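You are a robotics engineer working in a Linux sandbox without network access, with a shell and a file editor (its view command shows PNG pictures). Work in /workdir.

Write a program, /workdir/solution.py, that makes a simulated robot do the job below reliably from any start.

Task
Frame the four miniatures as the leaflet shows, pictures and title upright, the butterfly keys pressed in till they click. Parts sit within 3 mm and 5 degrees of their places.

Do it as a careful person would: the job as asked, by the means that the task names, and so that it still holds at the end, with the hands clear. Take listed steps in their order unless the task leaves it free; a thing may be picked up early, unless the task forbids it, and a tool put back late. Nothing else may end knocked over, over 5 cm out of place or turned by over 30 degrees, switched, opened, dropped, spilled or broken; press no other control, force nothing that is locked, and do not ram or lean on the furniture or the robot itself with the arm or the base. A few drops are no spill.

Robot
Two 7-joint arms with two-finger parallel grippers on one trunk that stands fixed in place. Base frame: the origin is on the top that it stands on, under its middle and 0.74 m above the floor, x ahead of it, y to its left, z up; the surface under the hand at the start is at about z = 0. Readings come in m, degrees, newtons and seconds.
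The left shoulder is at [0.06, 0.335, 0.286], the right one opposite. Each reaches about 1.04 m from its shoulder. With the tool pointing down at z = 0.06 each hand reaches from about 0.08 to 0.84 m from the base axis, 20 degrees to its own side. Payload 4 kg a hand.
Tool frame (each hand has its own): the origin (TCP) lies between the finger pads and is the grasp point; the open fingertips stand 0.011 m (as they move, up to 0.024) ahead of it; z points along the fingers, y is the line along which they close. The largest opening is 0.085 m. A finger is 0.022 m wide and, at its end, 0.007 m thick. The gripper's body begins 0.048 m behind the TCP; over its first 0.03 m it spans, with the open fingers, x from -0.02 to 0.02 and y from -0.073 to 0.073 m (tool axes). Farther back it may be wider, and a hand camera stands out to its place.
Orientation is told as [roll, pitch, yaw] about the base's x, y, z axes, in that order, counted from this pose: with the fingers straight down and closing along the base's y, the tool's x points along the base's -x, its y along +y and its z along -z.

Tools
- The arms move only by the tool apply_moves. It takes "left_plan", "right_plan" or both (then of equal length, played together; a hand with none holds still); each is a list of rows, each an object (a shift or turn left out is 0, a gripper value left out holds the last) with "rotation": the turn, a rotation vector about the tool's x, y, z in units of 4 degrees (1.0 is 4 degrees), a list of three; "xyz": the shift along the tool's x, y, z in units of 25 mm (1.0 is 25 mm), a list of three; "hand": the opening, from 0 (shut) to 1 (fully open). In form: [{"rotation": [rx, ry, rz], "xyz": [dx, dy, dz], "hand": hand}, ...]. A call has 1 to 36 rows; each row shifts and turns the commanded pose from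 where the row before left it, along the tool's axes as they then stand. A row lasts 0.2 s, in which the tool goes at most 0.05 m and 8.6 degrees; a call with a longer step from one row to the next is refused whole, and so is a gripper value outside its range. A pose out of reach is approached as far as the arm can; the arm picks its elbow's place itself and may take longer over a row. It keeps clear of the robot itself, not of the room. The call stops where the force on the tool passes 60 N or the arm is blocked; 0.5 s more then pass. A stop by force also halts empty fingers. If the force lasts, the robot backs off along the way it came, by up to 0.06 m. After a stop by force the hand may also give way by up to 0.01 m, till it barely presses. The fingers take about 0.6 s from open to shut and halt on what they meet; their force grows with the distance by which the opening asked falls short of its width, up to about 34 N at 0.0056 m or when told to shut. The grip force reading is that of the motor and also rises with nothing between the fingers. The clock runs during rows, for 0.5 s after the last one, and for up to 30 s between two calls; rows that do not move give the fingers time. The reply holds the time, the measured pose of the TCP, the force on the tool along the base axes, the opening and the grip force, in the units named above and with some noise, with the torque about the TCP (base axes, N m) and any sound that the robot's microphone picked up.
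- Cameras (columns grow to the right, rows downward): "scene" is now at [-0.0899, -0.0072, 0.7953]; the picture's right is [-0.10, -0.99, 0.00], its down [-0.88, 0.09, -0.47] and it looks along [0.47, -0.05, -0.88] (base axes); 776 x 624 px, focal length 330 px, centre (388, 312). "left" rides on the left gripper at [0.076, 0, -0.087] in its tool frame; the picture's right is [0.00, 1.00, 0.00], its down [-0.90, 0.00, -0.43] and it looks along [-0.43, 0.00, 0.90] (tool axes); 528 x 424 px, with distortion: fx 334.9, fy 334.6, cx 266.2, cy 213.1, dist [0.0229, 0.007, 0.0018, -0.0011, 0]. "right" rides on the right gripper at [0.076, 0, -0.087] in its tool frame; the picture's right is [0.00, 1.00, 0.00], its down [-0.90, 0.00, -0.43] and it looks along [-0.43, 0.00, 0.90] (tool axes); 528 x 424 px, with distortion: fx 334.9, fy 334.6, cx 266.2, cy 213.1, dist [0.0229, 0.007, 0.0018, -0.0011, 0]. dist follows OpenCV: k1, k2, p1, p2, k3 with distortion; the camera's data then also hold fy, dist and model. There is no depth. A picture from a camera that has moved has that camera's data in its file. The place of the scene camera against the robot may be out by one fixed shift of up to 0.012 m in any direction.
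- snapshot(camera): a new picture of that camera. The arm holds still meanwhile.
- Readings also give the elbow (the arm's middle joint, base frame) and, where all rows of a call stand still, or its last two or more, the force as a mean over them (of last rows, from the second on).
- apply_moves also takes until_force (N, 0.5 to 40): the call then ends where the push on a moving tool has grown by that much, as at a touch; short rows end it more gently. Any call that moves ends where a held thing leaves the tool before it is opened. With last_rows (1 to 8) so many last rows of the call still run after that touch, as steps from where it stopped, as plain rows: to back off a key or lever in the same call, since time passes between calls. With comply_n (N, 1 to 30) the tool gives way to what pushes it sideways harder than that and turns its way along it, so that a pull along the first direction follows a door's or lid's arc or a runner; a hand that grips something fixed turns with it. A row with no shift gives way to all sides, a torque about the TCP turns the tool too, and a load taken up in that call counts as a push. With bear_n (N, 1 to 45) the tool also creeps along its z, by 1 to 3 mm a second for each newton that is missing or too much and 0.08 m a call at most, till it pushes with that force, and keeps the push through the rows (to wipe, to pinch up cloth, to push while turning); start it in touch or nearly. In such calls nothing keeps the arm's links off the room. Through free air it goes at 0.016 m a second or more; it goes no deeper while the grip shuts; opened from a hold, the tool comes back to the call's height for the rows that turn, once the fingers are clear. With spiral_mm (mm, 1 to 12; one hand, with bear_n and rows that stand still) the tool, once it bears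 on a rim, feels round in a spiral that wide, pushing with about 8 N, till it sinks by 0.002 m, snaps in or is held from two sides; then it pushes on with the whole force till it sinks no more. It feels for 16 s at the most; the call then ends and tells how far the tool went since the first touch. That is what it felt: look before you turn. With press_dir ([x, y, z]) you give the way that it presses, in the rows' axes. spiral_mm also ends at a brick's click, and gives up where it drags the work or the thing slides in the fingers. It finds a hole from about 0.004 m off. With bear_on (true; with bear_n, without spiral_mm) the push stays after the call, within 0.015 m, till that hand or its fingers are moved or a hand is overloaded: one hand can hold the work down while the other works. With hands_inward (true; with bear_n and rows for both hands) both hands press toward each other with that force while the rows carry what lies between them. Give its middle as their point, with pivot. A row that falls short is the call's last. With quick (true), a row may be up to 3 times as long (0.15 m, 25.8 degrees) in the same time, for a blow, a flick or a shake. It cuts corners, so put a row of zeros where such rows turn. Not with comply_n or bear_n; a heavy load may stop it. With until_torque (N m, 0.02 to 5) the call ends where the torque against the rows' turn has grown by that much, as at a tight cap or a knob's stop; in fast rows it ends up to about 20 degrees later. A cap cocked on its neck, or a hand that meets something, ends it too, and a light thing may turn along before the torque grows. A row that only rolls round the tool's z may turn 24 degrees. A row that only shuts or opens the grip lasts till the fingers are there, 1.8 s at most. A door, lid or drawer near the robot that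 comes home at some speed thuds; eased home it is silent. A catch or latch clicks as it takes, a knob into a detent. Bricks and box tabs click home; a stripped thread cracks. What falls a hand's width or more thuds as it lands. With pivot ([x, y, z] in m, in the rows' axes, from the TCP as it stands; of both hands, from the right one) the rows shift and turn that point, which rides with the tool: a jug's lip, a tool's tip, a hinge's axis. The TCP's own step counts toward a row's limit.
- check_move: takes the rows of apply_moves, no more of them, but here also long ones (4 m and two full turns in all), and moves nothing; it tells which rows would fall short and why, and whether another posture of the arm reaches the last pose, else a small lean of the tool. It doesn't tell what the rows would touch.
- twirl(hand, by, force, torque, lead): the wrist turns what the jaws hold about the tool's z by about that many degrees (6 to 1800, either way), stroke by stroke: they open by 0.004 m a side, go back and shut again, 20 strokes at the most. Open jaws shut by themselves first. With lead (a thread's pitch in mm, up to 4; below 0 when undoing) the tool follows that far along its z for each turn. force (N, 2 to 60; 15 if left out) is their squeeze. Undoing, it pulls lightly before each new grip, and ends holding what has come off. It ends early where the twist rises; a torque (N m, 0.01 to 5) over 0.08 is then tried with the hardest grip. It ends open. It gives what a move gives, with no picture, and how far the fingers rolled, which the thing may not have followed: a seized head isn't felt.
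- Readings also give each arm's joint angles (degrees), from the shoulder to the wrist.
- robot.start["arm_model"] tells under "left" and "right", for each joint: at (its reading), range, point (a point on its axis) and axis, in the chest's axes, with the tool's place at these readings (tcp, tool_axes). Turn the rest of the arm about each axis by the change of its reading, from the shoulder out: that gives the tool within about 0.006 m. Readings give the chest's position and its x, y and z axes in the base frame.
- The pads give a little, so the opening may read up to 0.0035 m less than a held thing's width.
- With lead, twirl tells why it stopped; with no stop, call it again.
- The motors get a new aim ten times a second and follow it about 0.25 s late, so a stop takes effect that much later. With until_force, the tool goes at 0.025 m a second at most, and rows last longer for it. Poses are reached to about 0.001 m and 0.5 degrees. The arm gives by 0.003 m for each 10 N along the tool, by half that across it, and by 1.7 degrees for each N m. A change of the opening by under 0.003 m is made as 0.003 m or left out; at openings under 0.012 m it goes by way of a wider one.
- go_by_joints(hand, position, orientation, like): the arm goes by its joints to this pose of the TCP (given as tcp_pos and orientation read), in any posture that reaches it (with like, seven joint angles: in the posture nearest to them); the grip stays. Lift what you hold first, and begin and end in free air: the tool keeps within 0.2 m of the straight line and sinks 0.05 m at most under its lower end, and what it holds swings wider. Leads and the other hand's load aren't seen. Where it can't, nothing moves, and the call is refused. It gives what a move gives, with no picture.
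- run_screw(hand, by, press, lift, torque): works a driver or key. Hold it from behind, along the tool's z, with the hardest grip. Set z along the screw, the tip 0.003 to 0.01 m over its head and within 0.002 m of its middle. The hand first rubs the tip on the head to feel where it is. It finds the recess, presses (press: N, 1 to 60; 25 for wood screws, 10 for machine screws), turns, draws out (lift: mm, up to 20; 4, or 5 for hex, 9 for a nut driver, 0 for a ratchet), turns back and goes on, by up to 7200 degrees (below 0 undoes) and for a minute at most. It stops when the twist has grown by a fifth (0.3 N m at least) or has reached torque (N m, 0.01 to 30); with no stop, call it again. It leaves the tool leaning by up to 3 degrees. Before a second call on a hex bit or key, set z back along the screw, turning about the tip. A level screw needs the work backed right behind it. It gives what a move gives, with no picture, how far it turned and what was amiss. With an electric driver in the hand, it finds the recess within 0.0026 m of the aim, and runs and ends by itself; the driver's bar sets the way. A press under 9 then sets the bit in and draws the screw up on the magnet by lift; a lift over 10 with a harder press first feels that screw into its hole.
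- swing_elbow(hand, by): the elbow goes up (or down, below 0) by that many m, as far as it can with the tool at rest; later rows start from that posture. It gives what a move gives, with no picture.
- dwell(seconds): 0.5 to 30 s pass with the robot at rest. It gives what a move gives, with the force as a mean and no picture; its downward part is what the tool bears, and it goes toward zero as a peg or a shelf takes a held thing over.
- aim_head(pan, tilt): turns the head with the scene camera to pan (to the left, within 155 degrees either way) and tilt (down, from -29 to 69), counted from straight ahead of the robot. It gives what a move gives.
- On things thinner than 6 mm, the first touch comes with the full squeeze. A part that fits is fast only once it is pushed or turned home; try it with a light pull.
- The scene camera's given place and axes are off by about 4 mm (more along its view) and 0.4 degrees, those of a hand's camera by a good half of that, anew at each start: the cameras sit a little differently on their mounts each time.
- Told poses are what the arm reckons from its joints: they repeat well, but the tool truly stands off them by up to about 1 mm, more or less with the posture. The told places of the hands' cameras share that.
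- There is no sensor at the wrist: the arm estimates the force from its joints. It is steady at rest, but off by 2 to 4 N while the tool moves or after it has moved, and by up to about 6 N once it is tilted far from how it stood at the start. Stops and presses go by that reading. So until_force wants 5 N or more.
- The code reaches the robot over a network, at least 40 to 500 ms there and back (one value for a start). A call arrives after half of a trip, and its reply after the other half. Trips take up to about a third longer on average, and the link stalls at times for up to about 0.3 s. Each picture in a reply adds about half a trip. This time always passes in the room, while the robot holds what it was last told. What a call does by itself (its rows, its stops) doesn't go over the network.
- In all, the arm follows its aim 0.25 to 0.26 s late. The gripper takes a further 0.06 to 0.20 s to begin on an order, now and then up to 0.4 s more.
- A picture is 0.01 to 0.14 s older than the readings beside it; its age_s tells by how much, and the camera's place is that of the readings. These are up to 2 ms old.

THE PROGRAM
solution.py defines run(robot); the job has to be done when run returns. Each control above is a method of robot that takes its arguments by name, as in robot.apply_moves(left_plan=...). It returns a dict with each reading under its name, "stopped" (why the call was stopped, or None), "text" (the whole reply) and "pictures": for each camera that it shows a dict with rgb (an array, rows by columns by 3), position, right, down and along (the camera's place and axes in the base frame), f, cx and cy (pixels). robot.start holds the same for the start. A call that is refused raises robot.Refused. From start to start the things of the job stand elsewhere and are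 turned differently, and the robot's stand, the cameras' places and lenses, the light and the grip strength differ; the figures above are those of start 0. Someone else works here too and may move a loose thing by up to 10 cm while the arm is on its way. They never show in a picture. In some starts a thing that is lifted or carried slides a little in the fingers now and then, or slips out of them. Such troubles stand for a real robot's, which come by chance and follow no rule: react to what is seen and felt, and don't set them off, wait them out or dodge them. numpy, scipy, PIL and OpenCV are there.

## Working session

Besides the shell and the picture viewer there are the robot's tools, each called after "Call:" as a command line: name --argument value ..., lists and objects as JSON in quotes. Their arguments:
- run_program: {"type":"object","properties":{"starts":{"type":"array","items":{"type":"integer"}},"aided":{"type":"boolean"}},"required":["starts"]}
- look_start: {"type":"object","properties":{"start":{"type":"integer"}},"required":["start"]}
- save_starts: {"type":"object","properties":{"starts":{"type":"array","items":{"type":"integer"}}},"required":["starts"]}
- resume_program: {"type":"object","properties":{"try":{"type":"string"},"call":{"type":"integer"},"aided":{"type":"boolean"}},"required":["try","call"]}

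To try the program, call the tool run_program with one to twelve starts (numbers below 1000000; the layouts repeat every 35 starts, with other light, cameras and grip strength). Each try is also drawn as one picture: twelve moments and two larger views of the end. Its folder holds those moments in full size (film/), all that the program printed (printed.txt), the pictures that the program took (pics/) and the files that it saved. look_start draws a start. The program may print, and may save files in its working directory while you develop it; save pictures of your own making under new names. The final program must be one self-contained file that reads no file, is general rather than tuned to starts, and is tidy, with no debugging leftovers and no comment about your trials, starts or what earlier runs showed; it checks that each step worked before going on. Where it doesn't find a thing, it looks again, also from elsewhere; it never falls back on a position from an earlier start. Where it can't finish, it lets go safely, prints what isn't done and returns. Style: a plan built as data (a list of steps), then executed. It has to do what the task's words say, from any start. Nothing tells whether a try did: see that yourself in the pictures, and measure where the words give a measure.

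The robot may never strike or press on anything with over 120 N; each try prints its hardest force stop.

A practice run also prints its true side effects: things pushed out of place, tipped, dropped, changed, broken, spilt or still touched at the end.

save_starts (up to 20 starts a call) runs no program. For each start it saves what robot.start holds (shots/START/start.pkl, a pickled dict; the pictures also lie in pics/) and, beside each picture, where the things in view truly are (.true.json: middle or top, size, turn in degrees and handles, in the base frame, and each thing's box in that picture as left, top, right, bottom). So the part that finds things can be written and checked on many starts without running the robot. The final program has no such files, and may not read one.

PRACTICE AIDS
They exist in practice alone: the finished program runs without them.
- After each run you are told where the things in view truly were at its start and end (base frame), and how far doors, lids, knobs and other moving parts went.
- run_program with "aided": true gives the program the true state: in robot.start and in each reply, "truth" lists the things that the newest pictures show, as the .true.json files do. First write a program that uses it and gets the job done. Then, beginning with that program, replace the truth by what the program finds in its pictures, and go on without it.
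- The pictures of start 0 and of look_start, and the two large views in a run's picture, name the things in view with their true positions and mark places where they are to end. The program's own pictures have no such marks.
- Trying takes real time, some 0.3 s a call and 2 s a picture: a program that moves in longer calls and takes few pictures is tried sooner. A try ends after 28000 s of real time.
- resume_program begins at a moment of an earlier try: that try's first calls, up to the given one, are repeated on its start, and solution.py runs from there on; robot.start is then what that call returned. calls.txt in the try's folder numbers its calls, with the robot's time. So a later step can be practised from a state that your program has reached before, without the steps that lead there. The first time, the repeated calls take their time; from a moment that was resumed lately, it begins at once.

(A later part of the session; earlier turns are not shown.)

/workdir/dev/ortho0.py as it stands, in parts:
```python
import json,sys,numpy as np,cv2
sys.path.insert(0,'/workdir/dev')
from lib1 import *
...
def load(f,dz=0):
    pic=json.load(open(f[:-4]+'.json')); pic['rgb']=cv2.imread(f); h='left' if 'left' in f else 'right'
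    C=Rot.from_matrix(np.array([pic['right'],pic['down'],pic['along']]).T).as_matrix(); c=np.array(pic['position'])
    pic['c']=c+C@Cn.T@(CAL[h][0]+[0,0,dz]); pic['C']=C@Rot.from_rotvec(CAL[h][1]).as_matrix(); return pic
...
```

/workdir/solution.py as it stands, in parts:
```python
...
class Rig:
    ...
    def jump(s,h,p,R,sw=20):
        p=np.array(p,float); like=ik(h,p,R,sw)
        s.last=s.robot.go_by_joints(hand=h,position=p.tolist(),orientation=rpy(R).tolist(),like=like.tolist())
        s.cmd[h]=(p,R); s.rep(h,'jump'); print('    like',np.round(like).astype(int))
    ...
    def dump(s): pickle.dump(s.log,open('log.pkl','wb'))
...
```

View /tmp/m.png

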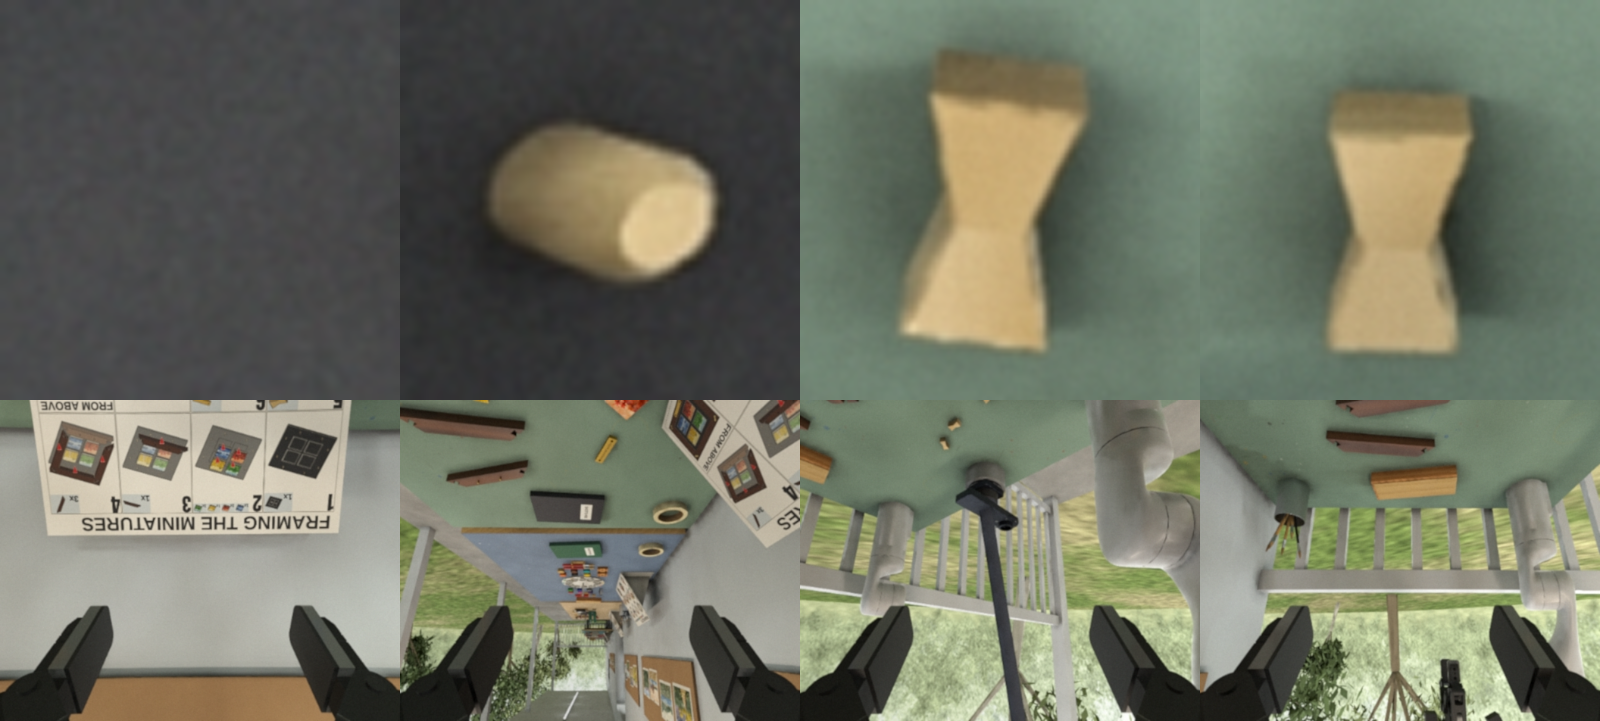

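```bash
mkdir -p /workdir/parts; cd /workdir; cat > parts/a_geometry.py <<'E'
"""Frames the four miniatures: pictures, mouldings, butterfly keys and title plate.

Lengths are in mm and angles in degrees; a pose is a 4 x 4 matrix in the robot's base frame.
A part's own frame has its origin under its middle, x along its length and y towards the top
of its picture or title.  The board's frame has its origin on the middle of the frame back.
"""
import itertools
import math
from dataclasses import dataclass, field

import cv2
import numpy as np
from scipy.spatial.transform import Rotation


# ---------------------------------------------------------------- poses

def pose(x=0.0, y=0.0, z=0.0, roll=0.0, pitch=0.0, yaw=0.0):
    sr, sp, sy = (math.sin(math.radians(a)) for a in (roll, pitch, yaw))
    cr, cp, cy = (math.cos(math.radians(a)) for a in (roll, pitch, yaw))
    return np.array([[cy * cp, cy * sp * sr - sy * cr, cy * sp * cr + sy * sr, x],
                     [sy * cp, sy * sp * sr + cy * cr, sy * sp * cr - cy * sr, y],
                     [-sp, cp * sr, cp * cr, z],
                     [0.0, 0.0, 0.0, 1.0]])


def inv(T):
    out = np.eye(4)
    out[:3, :3] = T[:3, :3].T
    out[:3, 3] = -T[:3, :3].T @ T[:3, 3]
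    return out


def carry(T, points):
    return np.asarray(points, float) @ T[:3, :3].T + T[:3, 3]


def raised(T, height):
    return pose(z=height) @ T


def yaw_of(T):
    return math.degrees(math.atan2(T[1, 0], T[0, 0]))


def lean_of(T):
    return math.degrees(math.acos(np.clip(T[2, 2], -1, 1)))


def turn_between(A, B):
    """The rotation vector, in A's axes, that takes A's orientation to B's."""
    return np.degrees(Rotation.from_matrix(A[:3, :3].T @ B[:3, :3]).as_rotvec())


def apart(A, B):
    """Distance and angle between two poses."""
    return np.linalg.norm(A[:3, 3] - B[:3, 3]), np.linalg.norm(turn_between(A, B))


def between(A, B, share):
    out = np.eye(4)
    out[:3, :3] = A[:3, :3] @ Rotation.from_rotvec(np.radians(turn_between(A, B)) * share).as_matrix()
    out[:3, 3] = A[:3, 3] + (B[:3, 3] - A[:3, 3]) * share
    return out


def box(xs, ys, zs):
    return np.array(list(itertools.product(xs, ys, zs)), float)


def rectangle(length, width):
    return np.array([(-1, -1), (1, -1), (1, 1), (-1, 1)]) * (length / 2, width / 2)


E
cat > parts/b_shapes.py <<'E'
# ---------------------------------------------------------------- shapes

class Prism:
    """An upright solid with a counter-clockwise outline, seen by its edges."""

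    def __init__(self, outline, height, spacing, foot_weight=0.3):
        self.outline, self.height, self.foot_weight = np.array(outline, float), height, foot_weight
        points, along = [], []
        for a, b in zip(self.outline, np.roll(self.outline, -1, axis=0)):
            length = np.linalg.norm(b - a)
            count = max(2, round(length / spacing))
            for s in np.linspace(1.3, length - 1.3, count):
                points.append([*(a + (b - a) * s / length), height])
                along.append([*((b - a) / length), 0.0])
        self.points, self.along = np.array(points), np.array(along)
        self.outward = np.cross(self.along, (0, 0, 1))
        hull = cv2.convexHull(self.outline.astype(np.float32))
        self.on_hull = np.array([cv2.pointPolygonTest(hull, (p[0], p[1]), True) < 0.3 for p in points])
        self.corners = np.array([(x, y, z) for x, y in hull[:, 0] for z in (0, height)])
        self.radius = np.linalg.norm(self.outline, axis=1).max()
        low, high = self.outline.min(axis=0), self.outline.max(axis=0)
        step = max(1.5, self.radius / 25)
        grid = box(np.arange(low[0], high[0], step), np.arange(low[1], high[1], step), [height])
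        self.face = grid[self.depth(grid) > 1.2]

    def depth(self, points):
        """How far inside the outline each point lies; below zero outside."""
        contour = self.outline.astype(np.float32)
        return np.array([cv2.pointPolygonTest(contour, (p[0], p[1]), True) for p in points])

    def edges(self, eye):
        """Points, directions and weights of the edges that show from `eye`."""
        sight = eye - self.points
        side_px = 335 * self.height * (sight * self.outward).sum(axis=1) / (sight ** 2).sum(axis=1)
        foot = (side_px > 3) & self.on_hull & (self.foot_weight > 0)
        weight = np.where((side_px > 0.5) & (side_px <= 3), 0.3, 1.0)
        return (np.vstack([self.points, self.points[foot] * (1, 1, 0)]),
                np.vstack([self.along, self.along[foot]]),
                np.concatenate([weight, np.full(foot.sum(), self.foot_weight)]))


class Round:
    """A peg, pin or hole, given as rings of (radius, height) and seen by its silhouette."""

    def __init__(self, *rings, weight=1.0):
        self.rings, self.weight = np.array(rings, float), weight
        angles = np.radians(np.arange(0, 360, 22.5))
        self.outward = np.column_stack([np.cos(angles), np.sin(angles)])

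    def edges(self, eye):
        shear = self.outward @ (-eye[:2] / eye[2])
        ring = self.rings[np.argmax(self.rings[:, 0] + np.outer(shear, self.rings[:, 1]), axis=1)]
        along = np.column_stack([-self.outward[:, 1], self.outward[:, 0], np.zeros(len(ring))])
        return np.column_stack([self.outward * ring[:, :1], ring[:, 1]]), along, np.full(len(ring), self.weight)


class Group:
    """Several shapes, each with its pose."""

    def __init__(self, members):
        self.members = list(members)

    def edges(self, eye):
        found = [(T, *shape.edges(carry(inv(T), eye))) for shape, T in self.members]
        return (np.vstack([carry(T, points) for T, points, _, _ in found]),
                np.vstack([along @ T[:3, :3].T for T, _, along, _ in found]),
                np.concatenate([weight for _, _, _, weight in found]))


def mirrored(right_half):
    return list(right_half) + [(-x, y) for x, y in reversed(right_half)]


MINIATURE = Prism(rectangle(56, 56), 12, 3.0)
MOULDING = Prism(mirrored([(111.4, -16), (98.7, -3.3), (93.0, -13.1), (83.5, -3.8), (93.4, 2.0), (79.4, 16)]), 22, 3.0)
KEY = Prism([(-11, -6.2), (0, -3.05), (11, -6.2), (11, 6.2), (0, 3.05), (-11, 6.2)], 13, 1.2, foot_weight=0)
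PLATE = Prism(rectangle(76, 18), 9, 2.0)
JIG_BASE = Prism(rectangle(259, 259), 6, 6.0, foot_weight=0)
JIG_RIM = Prism(rectangle(241.6, 241.6), 12, 6.0, foot_weight=0)
BOARD = Prism(rectangle(224, 224), 14, 6.0, foot_weight=0)
LEAFLET_FOOT = Prism(rectangle(420, 24), 0, 8.0)
JIG = Group([(JIG_BASE, pose()), (JIG_RIM, pose())])
PEG = Round((3, 0), (3, 8), (2, 10))
PEGS = [pose(yaw=side) @ pose(x, -96) for side in (0, 90, 180, 270) for x in (-50, 50)]
PINS = [(Round((1.5, 31)), pose(x)) for x in (-31, 31)]
PLATE_HOLES = [(Round((2.65, 9)), pose(x)) for x in (-31, 31)]

# Colours are ranges of log(R/G), log(B/G) and log(G), each counted from the bench's own colour.
ANY = (-9, 9)
COLOURS = {
    'green': ((-9, -0.10), (-9, -0.28), ANY),
    'yellow': ((0.10, 0.60), (-9, -0.80), (-0.1, 9)),
    'red': ((0.72, 9), (-9, 0.15), ANY),
    'blue': ((-9, 0.10), (0.25, 9), (-1.0, 9)),
    'dark wood': ((0.24, 0.85), (-0.32, 0.30), (-9, -0.15)),
    'pale wood': ((0.16, 0.48), (-0.40, 0.02), (0.0, 9)),
    'brass': ((0.20, 0.55), (-1.0, -0.36), (-0.45, 0.45)),
    'black': ((-0.1, 0.35), (-0.1, 0.5), (-9, -0.45)),
    'paper': ((0.04, 0.35), (0.0, 0.35), (-0.05, 9)),
}


E
cat > parts/c_vision.py <<'E'
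# ---------------------------------------------------------------- seeing

class View:
    """One picture with its camera; `mount` corrects the camera's told pose."""

    def __init__(self, picture, mount=np.eye(4)):
        self.told = np.eye(4)
        axes = np.array([picture['right'], picture['down'], picture['along']]).T
        self.told[:3, :3] = Rotation.from_matrix(axes).as_matrix()
        self.told[:3, 3] = 1000 * np.array(picture['position'])
        self.pose = self.told @ mount
        self.focal = np.array([picture['f'], picture.get('fy', picture['f'])])
        self.centre = np.array([picture['cx'], picture['cy']])
        self.dist = picture.get('dist', (0, 0, 0, 0, 0))
        self.image = np.asarray(picture['rgb'], np.float32)
        self.free = np.zeros(self.image.shape[:2], np.uint8)
        self.free[3:-3, 3:-3] = 1
        red, green, blue = np.moveaxis(np.log(cv2.GaussianBlur(self.image, (0, 0), 0.7) + 4), 2, 0)
        tones = np.dstack([red - green, blue - green, green])
        self.tones = tones - self.bench_tone(tones[::4, ::4].reshape(-1, 3))

    @staticmethod
    def bench_tone(tones):
        """The commonest greenish colour in the picture."""
        greenness = -tones[:, 0] - tones[:, 1]
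        tones = tones[(greenness > 0.2) & (greenness < 0.62) & (tones[:, 2] > 4.0)]
        if len(tones) < 50:
            return np.array([-0.14, -0.2, 5.0], np.float32)
        counts, a, b = np.histogram2d(tones[:, 0], tones[:, 1], bins=50, range=[(-0.6, 0.4), (-0.7, 0.3)])
        i, j = np.unravel_index(cv2.GaussianBlur(counts, (0, 0), 1).argmax(), counts.shape)
        near = np.hypot(tones[:, 0] - a[i] - 0.01, tones[:, 1] - b[j] - 0.01) < 0.06
        return np.median(tones[near], axis=0)

    def pixels(self, points):
        """Where points given in the camera's frame show."""
        depth = np.maximum(points[..., 2], 1.0)
        x, y = np.clip(points[..., 0] / depth, -3, 3), np.clip(points[..., 1] / depth, -3, 3)
        k1, k2, p1, p2, k3 = self.dist
        r2 = x * x + y * y
        gain = 1 + r2 * (k1 + r2 * (k2 + r2 * k3))
        return np.stack([x * gain + 2 * p1 * x * y + p2 * (r2 + 2 * x * x),
                         y * gain + 2 * p2 * x * y + p1 * (r2 + 2 * y * y)], axis=-1) * self.focal + self.centre

    def project(self, points):
        return self.pixels(carry(inv(self.pose), points))

    @staticmethod
    def sample(image, pixels, mode=cv2.INTER_LINEAR):
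        grid = pixels.astype(np.float32)
        if grid.ndim == 2:
            return cv2.remap(image, grid[None], None, mode)[0]
        return cv2.remap(image, grid, None, mode)

    def shows(self, pixels):
        return self.sample(self.free, pixels, cv2.INTER_NEAREST) > 0

    def hide(self, corners, margin=3):
        """Marks what a convex solid covers as not to be used."""
        hull = cv2.convexHull(self.project(corners).round().astype(np.int32))
        cv2.fillConvexPoly(self.free, hull, 0)
        cv2.polylines(self.free, [hull], True, 0, 2 * margin)

    def coloured(self, colour, pixels):
        """How well the picture has this colour at these pixels, from 0 to 1."""
        tones, (low, high) = self.sample(self.tones, pixels), np.array(COLOURS[colour]).T
        return np.clip(np.minimum(tones - low, high - tones).min(axis=-1) / 0.08 + 0.5, 0, 1)

    def brightness(self, T, xs, ys, z):
        """The picture's brightness on a grid in the frame T; rows follow ys."""
        grid = box(xs, ys, [z]).reshape(len(xs), len(ys), 3).swapaxes(0, 1)
        return self.sample(self.image, self.project(carry(T, grid))).mean(axis=-1)

    def trace(self, shape, T, reach):
        """Finds the edges of a shape with pose T in the camera's frame, up to `reach` pixels off."""
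        points, along, weight = shape.edges(inv(T)[:3, 3])
        at = self.pixels(carry(T, points))
        tangent = self.pixels(carry(T, points + 0.1 * along)) - at
        tangent /= np.linalg.norm(tangent, axis=1, keepdims=True) + 1e-9
        normal = tangent[:, ::-1] * (1, -1)
        keep = self.shows(at)
        if not keep.any():
            return points[keep], normal[keep], at[keep], weight[keep], weight[keep], 0.0
        seen = weight[keep].sum() / weight.sum()
        points, weight, at, tangent, normal = (v[keep] for v in (points, weight, at, tangent, normal))
        offsets = np.arange(-reach - 1, reach + 1.1, 0.5)
        line = at[:, None] + offsets[:, None] * normal[:, None]
        profile = sum(self.sample(self.image, line + s * tangent[:, None], cv2.INTER_CUBIC) for s in (-1, 0, 1)) / 3
        slope = np.sqrt(((profile[:, 2:] - profile[:, :-2]) ** 2).mean(axis=2))
        before, middle, after = slope[:, :-2], slope[:, 1:-1], slope[:, 2:]
        offsets = offsets[2:-2]
        peaks = np.where((middle >= before) & (middle > after), middle, 0)
        rows = np.arange(len(points))
        best = np.argmax(np.sqrt(peaks) * np.exp(-0.5 * (offsets / reach) ** 2), axis=1)
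        before, middle, after = before[rows, best], middle[rows, best], after[rows, best]
        shift = offsets[best] + np.clip(0.25 * (before - after) / np.minimum(before - 2 * middle + after, -1e-6), -0.25, 0.25)
        contrast = peaks[rows, best] / (profile.mean(axis=(1, 2)) + 30)
        return points, normal, at + shift[:, None] * normal, weight, np.clip((contrast - 0.02) / 0.04, 0, 1), seen


def fit(sights, sigma, reaches=(4, 2.5, 1.5, 1.5)):
    """Fits parameters x, expected within `sigma` of zero, to the edges in some pictures.

    Each sight is (view, shape, place), with place(x) the shape's pose in that camera's frame.
    Returns x, the share of the visible edges that were found, and the share that is visible.
    """
    sigma = np.array(sigma, float)
    x = np.zeros(len(sigma))
    for reach in reaches:
        traces = [view.trace(shape, place(x), reach) for view, shape, place in sights]
        weight, strength = (np.concatenate([trace[i] for trace in traces]) for i in (3, 4))
        if len(weight) < 8:
            return x, 0.0, 0.0

        def misses(x):
            return np.concatenate([((view.pixels(carry(place(x), points)) - found) * normal).sum(axis=1)
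                                   for (view, _, place), (points, normal, found, *_) in zip(sights, traces)])

        miss = misses(x)
        slopes = np.column_stack([(misses(x + 0.01 * step) - miss) / 0.01 for step in np.eye(len(x))])
        change = np.zeros(len(x))
        for scale in (reach, reach / 2, reach / 3, reach / 3):
            w = weight * strength / (1 + ((miss + slopes @ change) / scale) ** 2) ** 2
            w *= 200 * len(sights) / weight.sum()
            change = np.linalg.solve(slopes.T @ (slopes * w[:, None]) + np.diag(sigma ** -2),
                                     -slopes.T @ (miss * w) - x / sigma ** 2)
        x = x + change
    support = (weight * strength * np.exp(-0.5 * (misses(x) / 0.7) ** 2)).sum() / weight.sum()
    return x, support, np.mean([trace[5] for trace in traces])


LYING = (20, 20, 0.05, 0.02, 0.02, 20)


@dataclass
class Sighting:
    pose: np.ndarray
    support: float
    seen: float
    colour: float = 0.0


def refine(view, shape, guess, sigma=LYING, reaches=(4, 2.5, 1.5, 1.5)):
    start = inv(view.pose) @ guess
    x, support, seen = fit([(view, shape, lambda x: start @ pose(*x))], sigma, reaches)
    return Sighting(guess @ pose(*x), support, seen)


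def colour_share(view, prism, colour, T):
    pixels = view.project(carry(T, prism.face))
    shown = view.shows(pixels)
    return float(view.coloured(colour, pixels)[shown].mean()) if shown.any() else 0.0


def stencil(prism, yaw, step, size):
    """What the top of a prism looks like to `sweep`: edge directions, its face and a ring round it."""
    T, out = pose(yaw=yaw), np.zeros((size, size, 4), np.float32)
    cells = np.round(carry(T, prism.points)[:, :2] / step).astype(int) + size // 2
    normal = prism.outward @ T[:3, :3].T
    angle = 2 * np.arctan2(normal[:, 1], normal[:, 0])
    np.add.at(out, (cells[:, 1], cells[:, 0], 0), np.cos(angle) / len(cells))
    np.add.at(out, (cells[:, 1], cells[:, 0], 1), np.sin(angle) / len(cells))
    ring = (prism.points + 14 * prism.outward)[prism.on_hull]
    for channel, points in ((2, prism.face), (3, ring)):
        cells = np.round(carry(T, points)[:, :2] / step).astype(int) + size // 2
        np.add.at(out, (cells[:, 1], cells[:, 0], channel), 1 / len(cells))
    return out


def sweep(view, prism, colour, centre, half, step, yaws, floor=0.0, count=4):
    """The likeliest poses, with scores, of a prism that lies at height `floor` within `half` of `centre`."""
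    pad = math.ceil((prism.radius + 15) / step)
    xs, ys = (centre[i] + step * np.arange(-round(half[i] / step) - pad, round(half[i] / step) + pad + 1) for i in (0, 1))
    pixels = view.project(np.dstack([*np.meshgrid(xs, ys), np.full((len(ys), len(xs)), floor + prism.height)]))
    shown = view.shows(pixels)
    image = np.log(view.sample(cv2.GaussianBlur(view.image, (0, 0), 0.8), pixels) + 20)
    gx, gy = (cv2.Sobel(image, cv2.CV_32F, i, 1 - i) / 8 for i in (1, 0))
    scale = shown / ((gx * gx + gy * gy).sum(axis=2) + 0.06 ** 2)
    tint = view.coloured(colour, pixels) * shown
    features = np.dstack([(gx * gx - gy * gy).sum(axis=2) * scale, 2 * (gx * gy).sum(axis=2) * scale,
                          0.7 * tint, -0.5 * tint]).astype(np.float32)
    scores = np.array([cv2.matchTemplate(features, stencil(prism, yaw, step, 2 * pad + 1), cv2.TM_CCORR) for yaw in yaws])
    scores *= cv2.dilate(tint, np.ones((9, 9)))[pad:-pad, pad:-pad] > 0.5
    found, near = [], max(2, round(min(prism.radius, 14) / step))
    for _ in range(count):
        k, j, i = np.unravel_index(scores.argmax(), scores.shape)
        found.append((float(scores[k, j, i]), pose(xs[i + pad], ys[j + pad], floor, yaw=yaws[k])))
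        scores[:, max(0, j - near):j + near + 1, max(0, i - near):i + near + 1] = -1
    return found


E
cat > dev/build.py <<'E'
import glob,sys
src=''.join(open(f).read() for f in sorted(glob.glob('/workdir/parts/*.py'))).rstrip()+'\n'
open('/workdir/dev/src.py','w').write(src)
if len(sys.argv)>1:
    if sys.argv[1]=='dev': src+='\n\n'+''.join(open('/workdir/dev/'+f).read() for f in ['hooks.py']+sys.argv[2:])
    open('/workdir/solution.py','w').write(src)
print(src.count('\n'),'lines')
E
cat > dev/util.py <<'E'
import sys,json,pickle,glob,os,time
sys.path.insert(0,'/workdir/dev')
import numpy as np,cv2
np.set_printoptions(precision=2,suppress=True,linewidth=200)
import src as S
from src import *
def loadpic(f):
    p=json.load(open(f[:-4]+'.json')); p['rgb']=cv2.imread(f)[...,::-1].copy(); return p
def vec(T):
    return np.r_[T[:3,3],Rotation.from_matrix(T[:3,:3]).as_euler('xyz',degrees=True)]
def truth(s):
    T={}
    for f in glob.glob(f'/workdir/shots/{s}/pics/*.true.json'):
        for t in json.load(open(f))['things']: T[(t['name'],tuple(t['centre']))]=t
    return list(T.values())
def tpose(t):
    return pose(t['centre'][0]*1000,t['centre'][1]*1000,t['foot_top_z'][0]*1000,yaw=t['yaw']+(45 if 'key' in t['name'] else 0))
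def overlay(view,items,scale=2,crop=None):
    im=cv2.resize(view.image[...,::-1].astype(np.uint8),None,fx=scale,fy=scale,interpolation=cv2.INTER_CUBIC)
    m=cv2.resize(view.free,None,fx=scale,fy=scale,interpolation=cv2.INTER_NEAREST)
    cs,_=cv2.findContours(m,cv2.RETR_LIST,cv2.CHAIN_APPROX_SIMPLE); cv2.drawContours(im,cs,-1,(255,0,255),1)
    for shape,T,col in items:
        P,_,w=shape.edges(carry(inv(T),view.pose[:3,3]))
        for p in (view.project(carry(T,P))+.5)*scale-.5: cv2.circle(im,(int(round(p[0])),int(round(p[1]))),1 if scale>1 else 0,col,-1)
    if crop is not None:
        (x,y),r=crop; x=int(x*scale);y=int(y*scale); r=int(r*scale)
        im=cv2.copyMakeBorder(im,r,r,r,r,0)[max(y,0):max(y,0)+2*r,max(x,0):max(x,0)+2*r]
    return im
def montage(ims,cols,f='/tmp/m.png'):
    h=max(i.shape[0] for i in ims); w=max(i.shape[1] for i in ims)
    W=np.zeros((h*((len(ims)+cols-1)//cols),w*cols,3),np.uint8)
    for i,im in enumerate(ims): W[h*(i//cols):h*(i//cols)+im.shape[0],w*(i%cols):w*(i%cols)+im.shape[1]]=im
    cv2.imwrite(f,W)
E
python3 dev/build.py; cat > /tmp/t1.py <<'E'
import sys; sys.path.insert(0,'/workdir/dev')
from util import *
L=pickle.load(open('/workdir/runs/005_start0/log.pkl','rb'))
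G=pose(345,-70,0,yaw=-90)
def calib(idx):
    views=[View(L[i][2]) for i in idx]
    s=[(v,JIG,(lambda x,v=v: inv(v.told@pose(*x[:6]))@G@pose(x[6],x[7],yaw=x[8]))) for v in views]
    x,sup,seen=fit(s,[4,4,5,.4,.4,.4,20,20,5],(10,6,4,2.5,1.5,1.5)); print(idx,x,round(sup,2),round(seen,2)); return x
for idx in ([9,13],[11,15],[9,11,13,15],[10,12,14,16],list(range(9,17))): xr=calib(idx)
for idx in ([17,21],[19,23],[17,19,21,23],[18,20,22,24],list(range(17,25))): xl=calib(idx)
pickle.dump({'right':pose(*xr[:6]),'left':pose(*xl[:6])},open('/tmp/mount0.pkl','wb'))
pegs=Group([(PEG,T) for T in PEGS]); ims=[]
for i in range(9,25):
    v=View(L[i][2],pose(*(xr if i<17 else xl)[:6]))
    a=refine(v,JIG,G,(5,5,5,1,1,3)); b=refine(v,pegs,raised(G,14),(5,5,5,1,1,3)); c=refine(v,pegs,raised(G,14),(5,5,.5,.2,.2,3))
    print(i,vec(a.pose),round(a.support,2),vec(b.pose),round(b.support,2),vec(c.pose))
    if i in(9,10): ims.append(overlay(v,[(JIG,a.pose,(0,0,255)),(pegs,b.pose,(0,255,0))],1.5))
montage(ims,2)
E
python3 /tmp/t1.py
```

```text
364 lines
[9, 13] [-2.81  2.06 -0.86 -0.18  0.19  0.09 -1.71 -1.25 -0.3 ] 0.63 1.0
[11, 15] [-1.55 -0.66 -2.03 -0.14 -0.04  0.01  1.3  -0.98 -0.32] 0.66 1.0
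[9, 11, 13, 15] [ 2.07  0.31 -2.15 -0.02 -0.04 -0.06  1.6   2.42 -0.3 ] 0.61 1.0
[10, 12, 14, 16] [-2.19  2.89  1.65 -0.07  0.01  0.04 -1.59 -1.44 -0.51] 0.45 0.64
[9, 10, 11, 12, 13, 14, 15, 16] [-2.85 -1.06 -0.05 -0.74  0.22 -0.52 -2.2  -1.41  0.32] 0.44 0.82
[17, 21] [ 3.1  -0.21 -2.87 -0.38 -0.09 -0.07  0.05 -0.5   0.06] 0.52 1.0
[19, 23] [-0.19  1.83 -3.7  -0.05 -0.06 -0.01  0.01  2.62  0.04] 0.65 1.0
[17, 19, 21, 23] [ 2.26 -8.33 -1.48 -1.73 -0.35 -0.12  0.11 -0.7   0.07] 0.4 1.0
[18, 20, 22, 24] [ 0.21  4.89  6.36 -0.09 -0.17 -0.09  0.33 -1.19 -0.08] 0.5 0.62
[17, 18, 19, 20, 21, 22, 23, 24] [ 2.71 -6.85 -1.98 -1.52 -0.23  0.09  0.17 -0.63 -0.09] 0.38 0.82
9 [343.65 -68.27  -1.69   0.34   0.19 -89.74] 0.64 [345.01 -71.74  19.76   0.66   0.36 -89.8 ] 0.84 [344.76 -71.22  14.56   0.03   0.02 -89.92]
10 [342.56 -68.43   0.58   0.55   0.06 -89.83] 0.49 [344.41 -70.49  14.39   0.31   0.89 -89.88] 0.26 [344.64 -69.7   14.04  -0.03   0.04 -89.82]
11 [344.13 -67.18  -1.12  -0.13  -0.48 -89.8 ] 0.65 [345.25 -70.7   10.94  -0.03  -0.6  -90.01] 0.37 [345.61 -70.58  13.97   0.03   0.03 -90.61]
12 [343.82 -68.07   0.4   -0.1   -0.15 -89.58] 0.47 [344.54 -70.45  13.59   0.42  -0.12 -90.12] 0.25 [344.58 -70.24  13.79   0.03   0.03 -90.25]
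13 [343.83 -68.32  -0.81  -0.73   0.03 -89.72] 0.69 [343.69 -69.95  12.14  -0.65   0.12 -89.75] 0.32 [344.28 -70.42  14.08  -0.02  -0.03 -89.78]
14 [341.65 -68.53  -0.84   0.35  -0.73 -88.78] 0.36 [344.59 -70.51  13.86  -0.23  -0.34 -89.85] 0.18 [344.62 -70.6   13.83  -0.05  -0.04 -89.94]
15 [343.53 -68.25  -1.16  -0.26   0.64 -89.72] 0.66 [344.12 -69.86  10.89   0.61  -0.58 -90.73] 0.31 [345.06 -70.3   13.88  -0.01   0.   -91.01]
16 [343.99 -70.39   0.75  -0.12   0.54 -90.06] 0.43 [347.41 -69.44  14.56  -2.17  -0.8  -89.75] 0.43 [346.46 -69.8   14.15   0.04  -0.03 -89.88]
17 [343.81 -71.83  -2.42   1.16  -0.09 -90.09] 0.61 [344.79 -68.32  19.76   1.38   0.03 -90.15] 0.92 [344.55 -68.43  14.55   0.01  -0.02 -90.08]
18 [341.67 -69.85   1.21   0.18  -0.27 -90.97] 0.38 [345.18 -69.99  14.15   0.06   0.   -90.04] 0.21 [345.23 -69.79  14.05  -0.    -0.02 -89.93]
19 [346.11 -70.54   1.07  -0.26   1.   -90.08] 0.45 [346.14 -70.58  17.12  -0.17   0.84 -90.15] 0.6 [346.19 -70.54  14.44  -0.     0.02 -90.17]
20 [343.86 -69.98   0.47   0.59   0.27 -89.08] 0.34 [345.34 -70.46  13.61   0.34  -0.75 -89.82] 0.2 [345.29 -70.69  14.04  -0.04  -0.07 -89.91]
21 [345.02 -68.39  -1.68  -1.58  -0.17 -90.13] 0.67 [343.96 -71.55  17.86   0.5    0.22 -90.14] 0.59 [343.92 -71.25  14.52  -0.01  -0.05 -90.17]
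22 [349.24 -68.25  -0.12  -1.6   -0.07 -90.19] 0.54 [344.8  -70.2   13.92  -0.62  -0.01 -89.8 ] 0.19 [344.88 -70.07  14.35  -0.09   0.02 -89.75]
23 [345.86 -70.87  -2.02  -0.34   1.44 -90.14] 0.67 [342.71 -69.77  17.97   1.16   1.49 -90.1 ] 0.61 [342.6  -69.91  14.53  -0.03   0.01 -90.07]
24 [346.53 -72.68  -0.44  -0.3    1.5  -90.2 ] 0.58 [344.72 -70.87  15.56   1.13  -0.34 -90.23] 0.34 [345.43 -69.45  14.82   0.11   0.05 -90.08]
```

View /tmp/m.png

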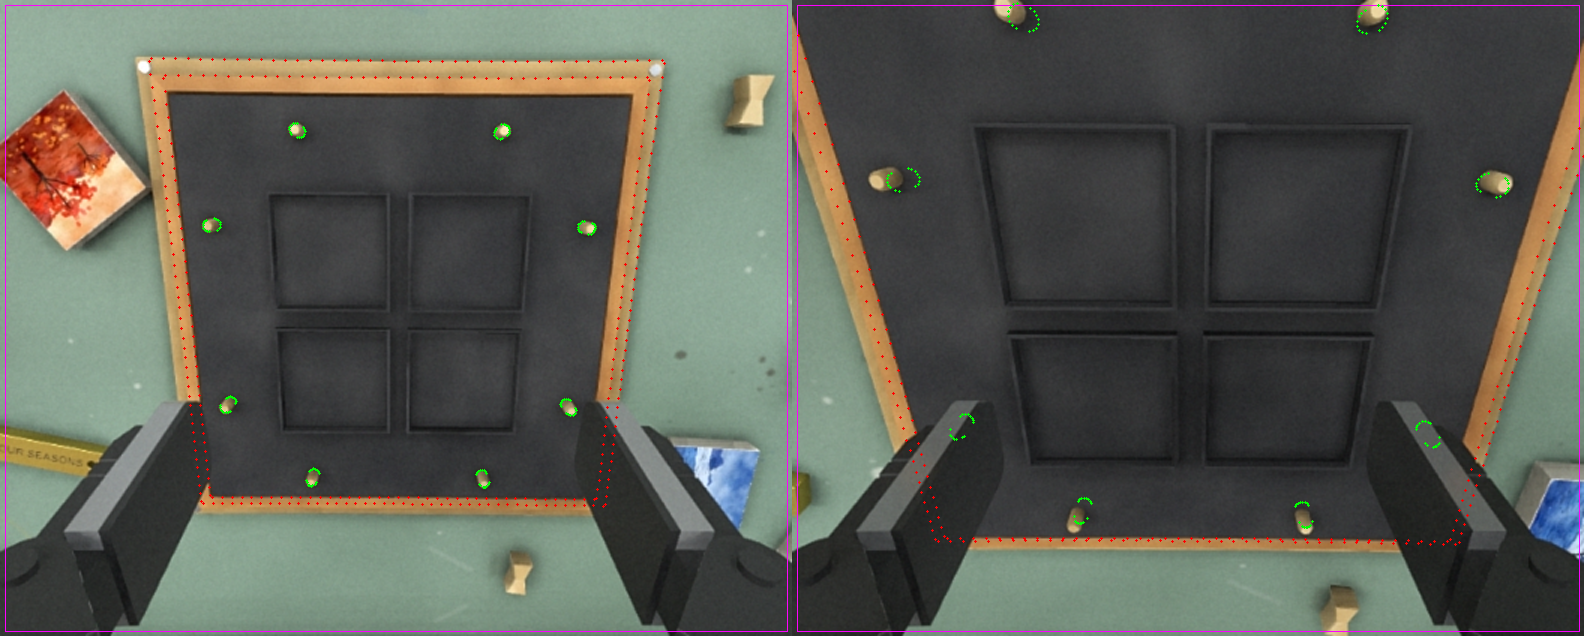

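```bash
cd /workdir; python3 - <<'E'
s=open('parts/c_vision.py').read()
i=s.index('def fit(sights'); j=s.index('def colour_share')
s=s[:i]+'''@dataclass
class Sighting:
    pose: np.ndarray
    support: float = 0.0    # share of the visible edges that the picture has
    seen: float = 0.0       # share of the edges that is visible


def fit_edges(view, shape, guess, sigma, x):
    """Moves the shape by x = (shift, turn), expected within `sigma` of zero, onto its edges."""
    start = inv(view.pose) @ guess
    for reach in (4, 2.5, 1.5, 1.5):
        points, normal, found, weight, strength, seen = view.trace(shape, start @ pose(*x), reach)
        if len(points) < 8:
            return Sighting(guess)

        def misses(x):
            return ((view.pixels(carry(start @ pose(*x), points)) - found) * normal).sum(axis=1)

        miss = misses(x)
        slopes = np.column_stack([(misses(x + 0.01 * step) - miss) / 0.01 for step in np.eye(6)])
        change = np.zeros(6)
        for scale in (reach, reach / 2, reach / 3, reach / 3):
            w = 200 * weight / weight.sum() * strength / (1 + ((miss + slopes @ change) / scale) ** 2) ** 2
            change = np.linalg.solve(slopes.T @ (slopes * w[:, None]) + np.diag(sigma ** -2),
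                                     -slopes.T @ (miss * w) - x / sigma ** 2)
        x = x + change
    support = (weight * strength * np.exp(-0.5 * (misses(x) / 0.7) ** 2)).sum() / weight.sum()
    return Sighting(guess @ pose(*x), support, seen)


LYING = (20, 20, 0.05, 0.02, 0.02, 20)


def refine(view, shape, guess, sigma=LYING, spread=2.0):
    """The best edge fit that is found from the guess and from a ring of starts round it."""
    starts = [(0, 0)] + [(spread * math.cos(a), spread * math.sin(a)) for a in np.radians(range(0, 360, 60)) if spread]
    fits = [fit_edges(view, shape, guess, np.array(sigma, float), np.array([x, y, 0, 0, 0, 0.0])) for x, y in starts]
    return max(fits, key=lambda sighting: sighting.support)


'''+s[j:]
open('parts/c_vision.py','w').write(s)
E
python3 dev/build.py; cat > /tmp/t1.py <<'E'
import sys; sys.path.insert(0,'/workdir/dev')
from util import *
from scipy.optimize import least_squares
L=pickle.load(open('/workdir/runs/005_start0/log.pkl','rb'))
G=pose(345,-70,0,yaw=-90)
pegs=Group([(PEG,T) for T in PEGS]); C=np.array([T[:3,3] for T in PEGS])+(0,0,5)
def mk(i,m=np.eye(4)):
    h=L[i][0]; v=View(L[i][2],m); r=L[i][3]
    T=pose(*np.array(r[h+'_tcp_pos'])*1000,*r[h+'_orientation'])@np.diag([-1,1,-1,1.])
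    for s in(1,-1):
        v.hide(carry(T,box((-12,12),(s*41,s*56),(-30,12)))); v.hide(carry(T,box((-20,20),(s*44,s*76),(-60,-18))))
    return v
obs={}
for i in range(9,25):
    v=mk(i); t=time.time()
    sc,T=sweep(v,BOARD,'black',G[:2,3],(24,24),2,[-92,-90,-88],count=1)[0]
    b=refine(v,pegs,raised(T,14),(5,5,6,1,1,3),3)
    px=v.project(carry(b.pose,C)); obs[i]=(v,px,v.shows(px))
    print(i,round(sc,2),vec(T),vec(b.pose),round(b.support,2),round(b.seen,2),round(time.time()-t,2))
def calib(idx):
    def res(x):
        B=raised(G,14)@pose(x[6],x[7],yaw=x[8])
        return np.concatenate([((obs[i][0].pixels(carry(inv(obs[i][0].told@pose(*x[:6]))@B,C))-obs[i][1])[obs[i][2]]).ravel()/.25 for i in idx]+[x/[4,4,5,.3,.3,.3,30,30,5]])
    r=least_squares(res,np.zeros(9)); print(idx,r.x,np.sqrt(np.mean(r.fun**2))*.25); return r.x
for idx in ([9,13],[11,15],[9,11,13,15],[10,12,14,16],list(range(9,17))): xr=calib(idx)
for idx in ([17,21],[19,23],[17,19,21,23],[18,20,22,24],list(range(17,25))): xl=calib(idx)
pickle.dump({'right':pose(*xr[:6]),'left':pose(*xl[:6])},open('/tmp/mount0.pkl','wb'))
ims=[]
for i in range(9,25):
    v=mk(i,pose(*(xr if i<17 else xl)[:6]))
    b=refine(v,pegs,raised(G,14),(5,5,5,1,1,3)); c=refine(v,pegs,raised(G,14),(5,5,.5,.2,.2,3))
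    print(i,vec(b.pose),round(b.support,2),vec(c.pose))
    if i in(9,10): ims.append(overlay(v,[(pegs,b.pose,(0,255,0))],1.5))
montage(ims,2)
E
python3 /tmp/t1.py
```

```text
356 lines
9 1.33 [343. -70.   0.   0.   0. -90.] [342.58 -69.97  19.44   0.13   0.09 -90.38] 0.9 0.84 0.07
10 0.98 [355. -66.   0.   0.   0. -90.] [351.71 -67.79  13.37  -0.39   0.69 -89.85] 0.27 0.75 0.07
11 1.21 [343. -68.   0.   0.   0. -90.] [342.4  -66.2   20.08  -0.08   0.01 -90.35] 0.91 0.84 0.07
12 1.02 [339. -82.   0.   0.   0. -90.] [336.57 -80.91  14.06  -0.11  -0.57 -90.03] 0.2 0.75 0.06
13 1.25 [345. -66.   0.   0.   0. -90.] [345.23 -65.94  20.26  -0.29   0.27 -90.32] 0.9 0.95 0.06
14 0.95 [339. -64.   0.   0.   0. -90.] [340.14 -63.19  15.87   0.19  -2.32 -89.4 ] 0.36 0.8 0.06
15 1.29 [345. -68.   0.   0.   0. -90.] [345.99 -69.65  19.54   0.1    0.28 -90.34] 0.84 0.95 0.07
16 0.95 [349. -62.   0.   0.   0. -90.] [348.68 -65.28  13.37  -0.48   0.59 -89.64] 0.33 0.77 0.07
17 1.43 [345. -70.   0.   0.   0. -90.] [344.88 -69.89  17.74  -0.01   0.24 -90.  ] 0.92 0.88 0.07
18 1.08 [357. -70.   0.   0.   0. -90.] [352.8  -72.33  14.53  -1.02  -0.25 -90.46] 0.24 0.75 0.07
19 1.41 [345. -72.   0.   0.   0. -90.] [344.52 -70.71  18.03   0.03  -0.14 -90.  ] 0.91 0.87 0.06
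20 1.07 [345. -82.   0.   0.   0. -90.] [346.78 -82.41  15.4    0.07   0.03 -89.75] 0.16 0.75 0.06
21 1.43 [343. -70.   0.   0.   0. -90.] [343.54 -70.04  18.43  -0.12  -0.01 -89.95] 0.9 0.93 0.07
22 0.95 [337. -68.   0.   0.   0. -90.] [338.97 -69.55  14.62   0.23  -0.54 -90.43] 0.28 0.75 0.06
23 1.42 [343. -68.   0.   0.   0. -90.] [344.11 -69.4   18.06  -0.01   0.13 -89.97] 0.89 0.95 0.07
24 0.97 [345. -64.   0.   0.   0. -90.] [345.11 -67.47  14.36   0.34   0.71 -90.27] 0.4 0.77 0.06
[9, 13] [ 0.99  0.67  6.11  0.17  0.18  0.05 -1.96 -1.   -0.34] 0.17227752191562926
[11, 15] [ 1.19  0.72  6.1   0.1   0.09  0.02 -1.91 -0.95 -0.33] 0.09971179484804356
[9, 11, 13, 15] [ 0.91  0.77  6.11  0.15  0.17 -0.   -1.92 -0.99 -0.3 ] 0.24294836544318396
[10, 12, 14, 16] [ 7.45 -4.22 -2.99  0.42 -0.93  0.9  -0.4  -0.33 -1.09] 6.3761012925584835
[9, 10, 11, 12, 13, 14, 15, 16] [  9.53 -12.06  -1.15  -2.14  -1.43   2.98  -0.9   -0.4   -3.32] 5.651109475673803
[17, 21] [ 0.37 -1.45  3.75  0.06 -0.09 -0.03 -0.11 -0.86  0.03] 0.12719101172578734
[19, 23] [-0.18 -1.15  3.72  0.12  0.01  0.    0.03 -0.64  0.01] 0.045133729736561025
[17, 19, 21, 23] [ 0.06 -1.27  3.73  0.1  -0.03 -0.02 -0.04 -0.75  0.03] 0.15299180160820436
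[18, 20, 22, 24] [ 3.23 -7.37 -2.48 -0.2  -0.65  0.77  2.68  1.23 -1.11] 3.265616184453987
[17, 18, 19, 20, 21, 22, 23, 24] [  3.01 -12.74  -1.27  -1.91  -0.58   1.74   1.89   0.61  -1.93] 3.74187819491395
9 [347.8  -70.38  12.9    0.58   0.65 -91.29] 0.28 [346.26 -68.97  14.12   0.04   0.02 -90.95]
10 [347.05 -69.06  12.96   0.16   1.05 -90.45] 0.3 [347.16 -68.75  13.86   0.05  -0.   -90.58]
11 [344.08 -70.4   15.12   0.25  -0.69 -91.19] 0.28 [344.72 -71.12  14.13   0.01  -0.02 -91.16]
12 [343.81 -71.53  13.05   0.57  -0.03 -90.62] 0.26 [344.16 -71.27  13.69   0.01   0.01 -90.87]
13 [345.34 -67.83  15.55  -1.02   0.48 -91.16] 0.33 [345.18 -67.77  14.12  -0.05  -0.01 -91.26]
14 [345.17 -67.12  14.45  -0.31   1.13 -90.75] 0.24 [344.72 -67.37  14.06   0.01   0.01 -90.06]
15 [344.07 -70.33  14.24  -0.01   0.71 -91.18] 0.36 [344.26 -70.35  13.75   0.01  -0.   -91.22]
16 [345.73 -67.67  14.65  -1.     0.49 -90.6 ] 0.25 [346.21 -68.6   14.1    0.06   0.05 -90.02]
17 [342.87 -70.9   17.01   0.66   1.11 -90.83] 0.42 [343.79 -67.7   13.94  -0.03  -0.01 -90.36]
18 [342.33 -70.11  14.93   1.01  -0.14 -90.63] 0.34 [343.92 -69.89  14.7    0.18  -0.03 -90.55]
19 [345.04 -67.05  15.61  -0.52   0.53 -91.51] 0.51 [345.66 -67.46  14.17   0.03   0.   -91.31]
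20 [344.43 -67.38  15.04  -0.4   -1.05 -90.68] 0.28 [344.26 -70.65  13.97  -0.02  -0.01 -90.17]
21 [346.57 -70.48  15.75   0.58  -0.13 -91.01] 0.4 [346.8  -70.99  14.07  -0.    -0.01 -91.02]
22 [344.16 -69.41  15.79   0.63  -0.28 -90.38] 0.26 [343.46 -69.06  14.2   -0.08  -0.09 -90.22]
23 [346.23 -70.22  18.37  -0.89  -0.18 -90.21] 0.38 [344.7  -72.1   14.     0.01  -0.02 -91.02]
24 [346.56 -70.74  15.09  -0.58   0.25 -90.2 ] 0.26 [345.04 -68.88  14.06  -0.04   0.01 -90.65]
```

```bash
cd /workdir; sed -i 's/^for idx in (\[9,13\].*/xr=calib([9,13])/; s/^for idx in (\[17,21\].*/xl=calib([17,21])/' /tmp/t1.py; python3 /tmp/t1.py | tail -18
cat > /tmp/t2.py <<'E'
import sys; sys.path.insert(0,'/workdir/dev')
from util import *
M=pickle.load(open('/tmp/mount0.pkl','rb')); T0=truth(0)
K={'moulding':(MOULDING,'dark wood',2,range(0,360,3)),'key':(KEY,'pale wood',.7,range(0,180,10)),'plate':(PLATE,'brass',1,range(0,180,4))}
for c in('green','yellow','red','blue'): K[c]=(MINIATURE,c,1.2,range(0,90,5))
ims=[]
for f in sorted(glob.glob('/workdir/runs/004_start0/pics/*t.png'))[2:]:
    h='left' if 'left' in f else 'right'; v=View(loadpic(f),M[h]); tool=v.told@inv(np.array([[0,-.9031,-.4295,76],[1,0,0,0],[0,-.4295,.9031,-87],[0,0,0,1]]))
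    for s in(1,-1):
        v.hide(carry(tool,box((-12,12),(s*41,s*56),(-30,12)))); v.hide(carry(tool,box((-20,20),(s*44,s*76),(-60,-18))))
    for t in T0:
        k=[k for k in K if k in t['name']]
        if not k: continue
        sh,col,step,yaws=K[k[0]]; G=tpose(t)
        px=v.project(carry(G,sh.points))
        if v.shows(px).mean()<.7 or np.linalg.norm(G[:3,3]-v.pose[:3,3])>300: continue
        t0=time.time(); c=sweep(v,sh,col,G[:2,3]+(7,-9),(40,40),step,list(yaws),count=2); t1=time.time()
        b=refine(v,sh,c[0][1]); t2=time.time()
        d=vec(inv(G)@b.pose); sym=90 if sh is MINIATURE else 360 if sh is MOULDING else 180
        b6=refine(v,sh,b.pose,(5,5,5,3,3,3),0)
        print(f[-13:-4],t['name'][:8].ljust(8),'sc %.2f %.2f'%(c[0][0],c[1][0]),b.pose[:2,3],'%.1f'%((d[5]+sym/2)%sym-sym/2),G[:2,3],'sup %.2f seen %.2f col %.2f'%(b.support,b.seen,colour_share(v,sh,col,b.pose)),'6d',vec(inv(b.pose)@b6.pose)[2:5],'%.2f %.2f'%(t1-t0,t2-t1))
        ims.append(cv2.resize(overlay(v,[(sh,b.pose,(0,0,255))],3,(v.project(b.pose[:3,3]+(0,0,sh.height/2)),max(30,min(200,1.2*sh.radius*335/np.linalg.norm(G[:3,3]-v.pose[:3,3]))))),(260,260),interpolation=cv2.INTER_AREA))
montage(ims[:42],7)
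E
python3 /tmp/t2.py
```

```text
[9, 13] [ 0.99  0.67  6.11  0.17  0.18  0.05 -1.96 -1.   -0.34] 0.17227752191562926
[17, 21] [ 0.37 -1.45  3.75  0.06 -0.09 -0.03 -0.11 -0.86  0.03] 0.12719101172578734
9 [344.07 -68.14  13.44  -0.09   0.45 -90.37] 0.9 [343.99 -68.05  13.66  -0.     0.08 -90.39]
10 [344.43 -68.35  13.59  -0.49   0.33 -90.32] 0.82 [344.45 -68.33  13.91  -0.17   0.11 -90.34]
11 [344.25 -67.71  14.17  -0.04   0.13 -90.37] 0.91 [344.22 -67.7   14.12  -0.     0.03 -90.36]
12 [344.07 -68.73  13.87   0.04   0.55 -90.33] 0.84 [344.09 -68.74  14.16  -0.03   0.2  -90.32]
13 [344.08 -68.08  14.28  -0.07   0.13 -90.32] 0.9 [344.06 -68.08  14.18  -0.02   0.02 -90.31]
14 [344.08 -68.43  14.1    0.1    0.11 -90.33] 0.83 [344.08 -68.41  14.09   0.09   0.05 -90.32]
15 [343.88 -68.5   13.63  -0.1    0.13 -90.34] 0.84 [343.86 -68.5   13.83   0.01  -0.   -90.35]
16 [344.15 -68.36  13.8   -0.18  -0.15 -90.3 ] 0.81 [344.08 -68.38  13.9   -0.02  -0.06 -90.32]
17 [344.19 -69.94  13.56  -0.08   0.09 -90.01] 0.92 [344.16 -69.92  13.72  -0.03   0.02 -90.01]
18 [344.82 -69.74  13.56  -0.27   0.12 -89.97] 0.87 [344.81 -69.73  13.76  -0.1    0.04 -89.98]
19 [344.46 -69.99  13.85  -0.05  -0.05 -89.99] 0.9 [344.46 -69.99  13.9   -0.01  -0.02 -89.99]
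20 [344.65 -69.75  13.79  -0.09   0.23 -89.98] 0.82 [344.63 -69.72  13.77  -0.05   0.17 -89.96]
21 [344.21 -69.88  14.26  -0.05  -0.02 -89.95] 0.89 [344.18 -69.88  14.19  -0.02  -0.   -89.95]
22 [344.54 -69.87  14.08   0.03   0.02 -89.97] 0.79 [344.54 -69.86  14.05   0.01   0.01 -89.96]
23 [344.26 -70.07  13.92  -0.     0.07 -89.96] 0.89 [344.27 -70.06  13.95  -0.     0.01 -89.96]
24 [344.77 -69.73  13.86  -0.2   -0.19 -89.95] 0.82 [344.68 -69.75  13.88  -0.04  -0.08 -89.96]
033_right title pl sc 1.53 1.03 [ 431.1  -283.05] -0.5 [ 431. -284.] sup 0.63 seen 1.00 col 0.89 6d [-1.82  1.3  -0.91] 0.26 0.03
035_right pinned m sc 1.40 1.20 [ 284.74 -485.94] -0.8 [ 285. -487.] sup 0.77 seen 0.96 col 0.99 6d [-1.6   1.01 -0.27] 0.58 0.04
038_right pinned m sc 1.43 1.22 [ 285.45 -485.95] -0.6 [ 285. -487.] sup 0.74 seen 1.00 col 0.99 6d [-1.05  0.97 -0.37] 0.60 0.04
041_right pinned m sc 1.27 1.08 [ 285.08 -485.23] -1.0 [ 285. -487.] sup 0.66 seen 1.00 col 0.98 6d [-1.07  0.76  0.04] 0.60 0.04
043_right pinned m sc 1.27 1.08 [ 285.27 -485.18] -1.0 [ 285. -487.] sup 0.66 seen 1.00 col 0.98 6d [-1.06  0.75  0.03] 0.59 0.04
048_right moulding sc 1.49 1.26 [ 434.66 -417.85] 0.4 [ 435. -419.] sup 0.70 seen 1.00 col 1.00 6d [-0.75  1.48 -0.35] 0.61 0.04
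051_right moulding sc 1.25 1.01 [ 436.09 -416.86] -0.0 [ 435. -419.] sup 0.59 seen 1.00 col 0.92 6d [-1.33  0.71  0.1 ] 0.56 0.04
/055_left butterfl sc 1.59 0.49 [515.44   8.25] 1.6 [516.   8.] sup 0.88 seen 1.00 col 1.00 6d [-2.33 -1.13  1.33] 0.10 0.03
/057_left blue min sc 1.39 0.78 [449.91 112.54] 0.1 [451. 112.] sup 0.87 seen 1.00 col 0.86 6d [-1.14 -0.66  0.04] 0.08 0.03
/059_left butterfl sc 1.60 0.68 [233.43 102.91] -0.7 [234. 103.] sup 0.84 seen 1.00 col 0.99 6d [ 0.84 -1.6   1.31] 0.11 0.02
/062_left moulding sc 1.27 1.17 [296.95 220.1 ] -0.4 [298. 220.] sup 0.75 seen 0.82 col 1.00 6d [-0.61  1.06  0.02] 0.62 0.04
/062_left butterfl sc 1.53 0.63 [233.35 102.94] -0.3 [234. 103.] sup 0.93 seen 1.00 col 1.00 6d [-2.67  1.34  0.14] 0.12 0.02
/065_left moulding sc 1.21 1.11 [297.34 219.89] -0.3 [298. 220.] sup 0.82 seen 0.82 col 0.99 6d [-0.63  0.48  0.06] 0.62 0.04
/065_left butterfl sc 1.42 0.89 [233.16 102.43] 0.4 [234. 103.] sup 0.98 seen 1.00 col 1.00 6d [-0.82 -0.16 -0.51] 0.11 0.03
```

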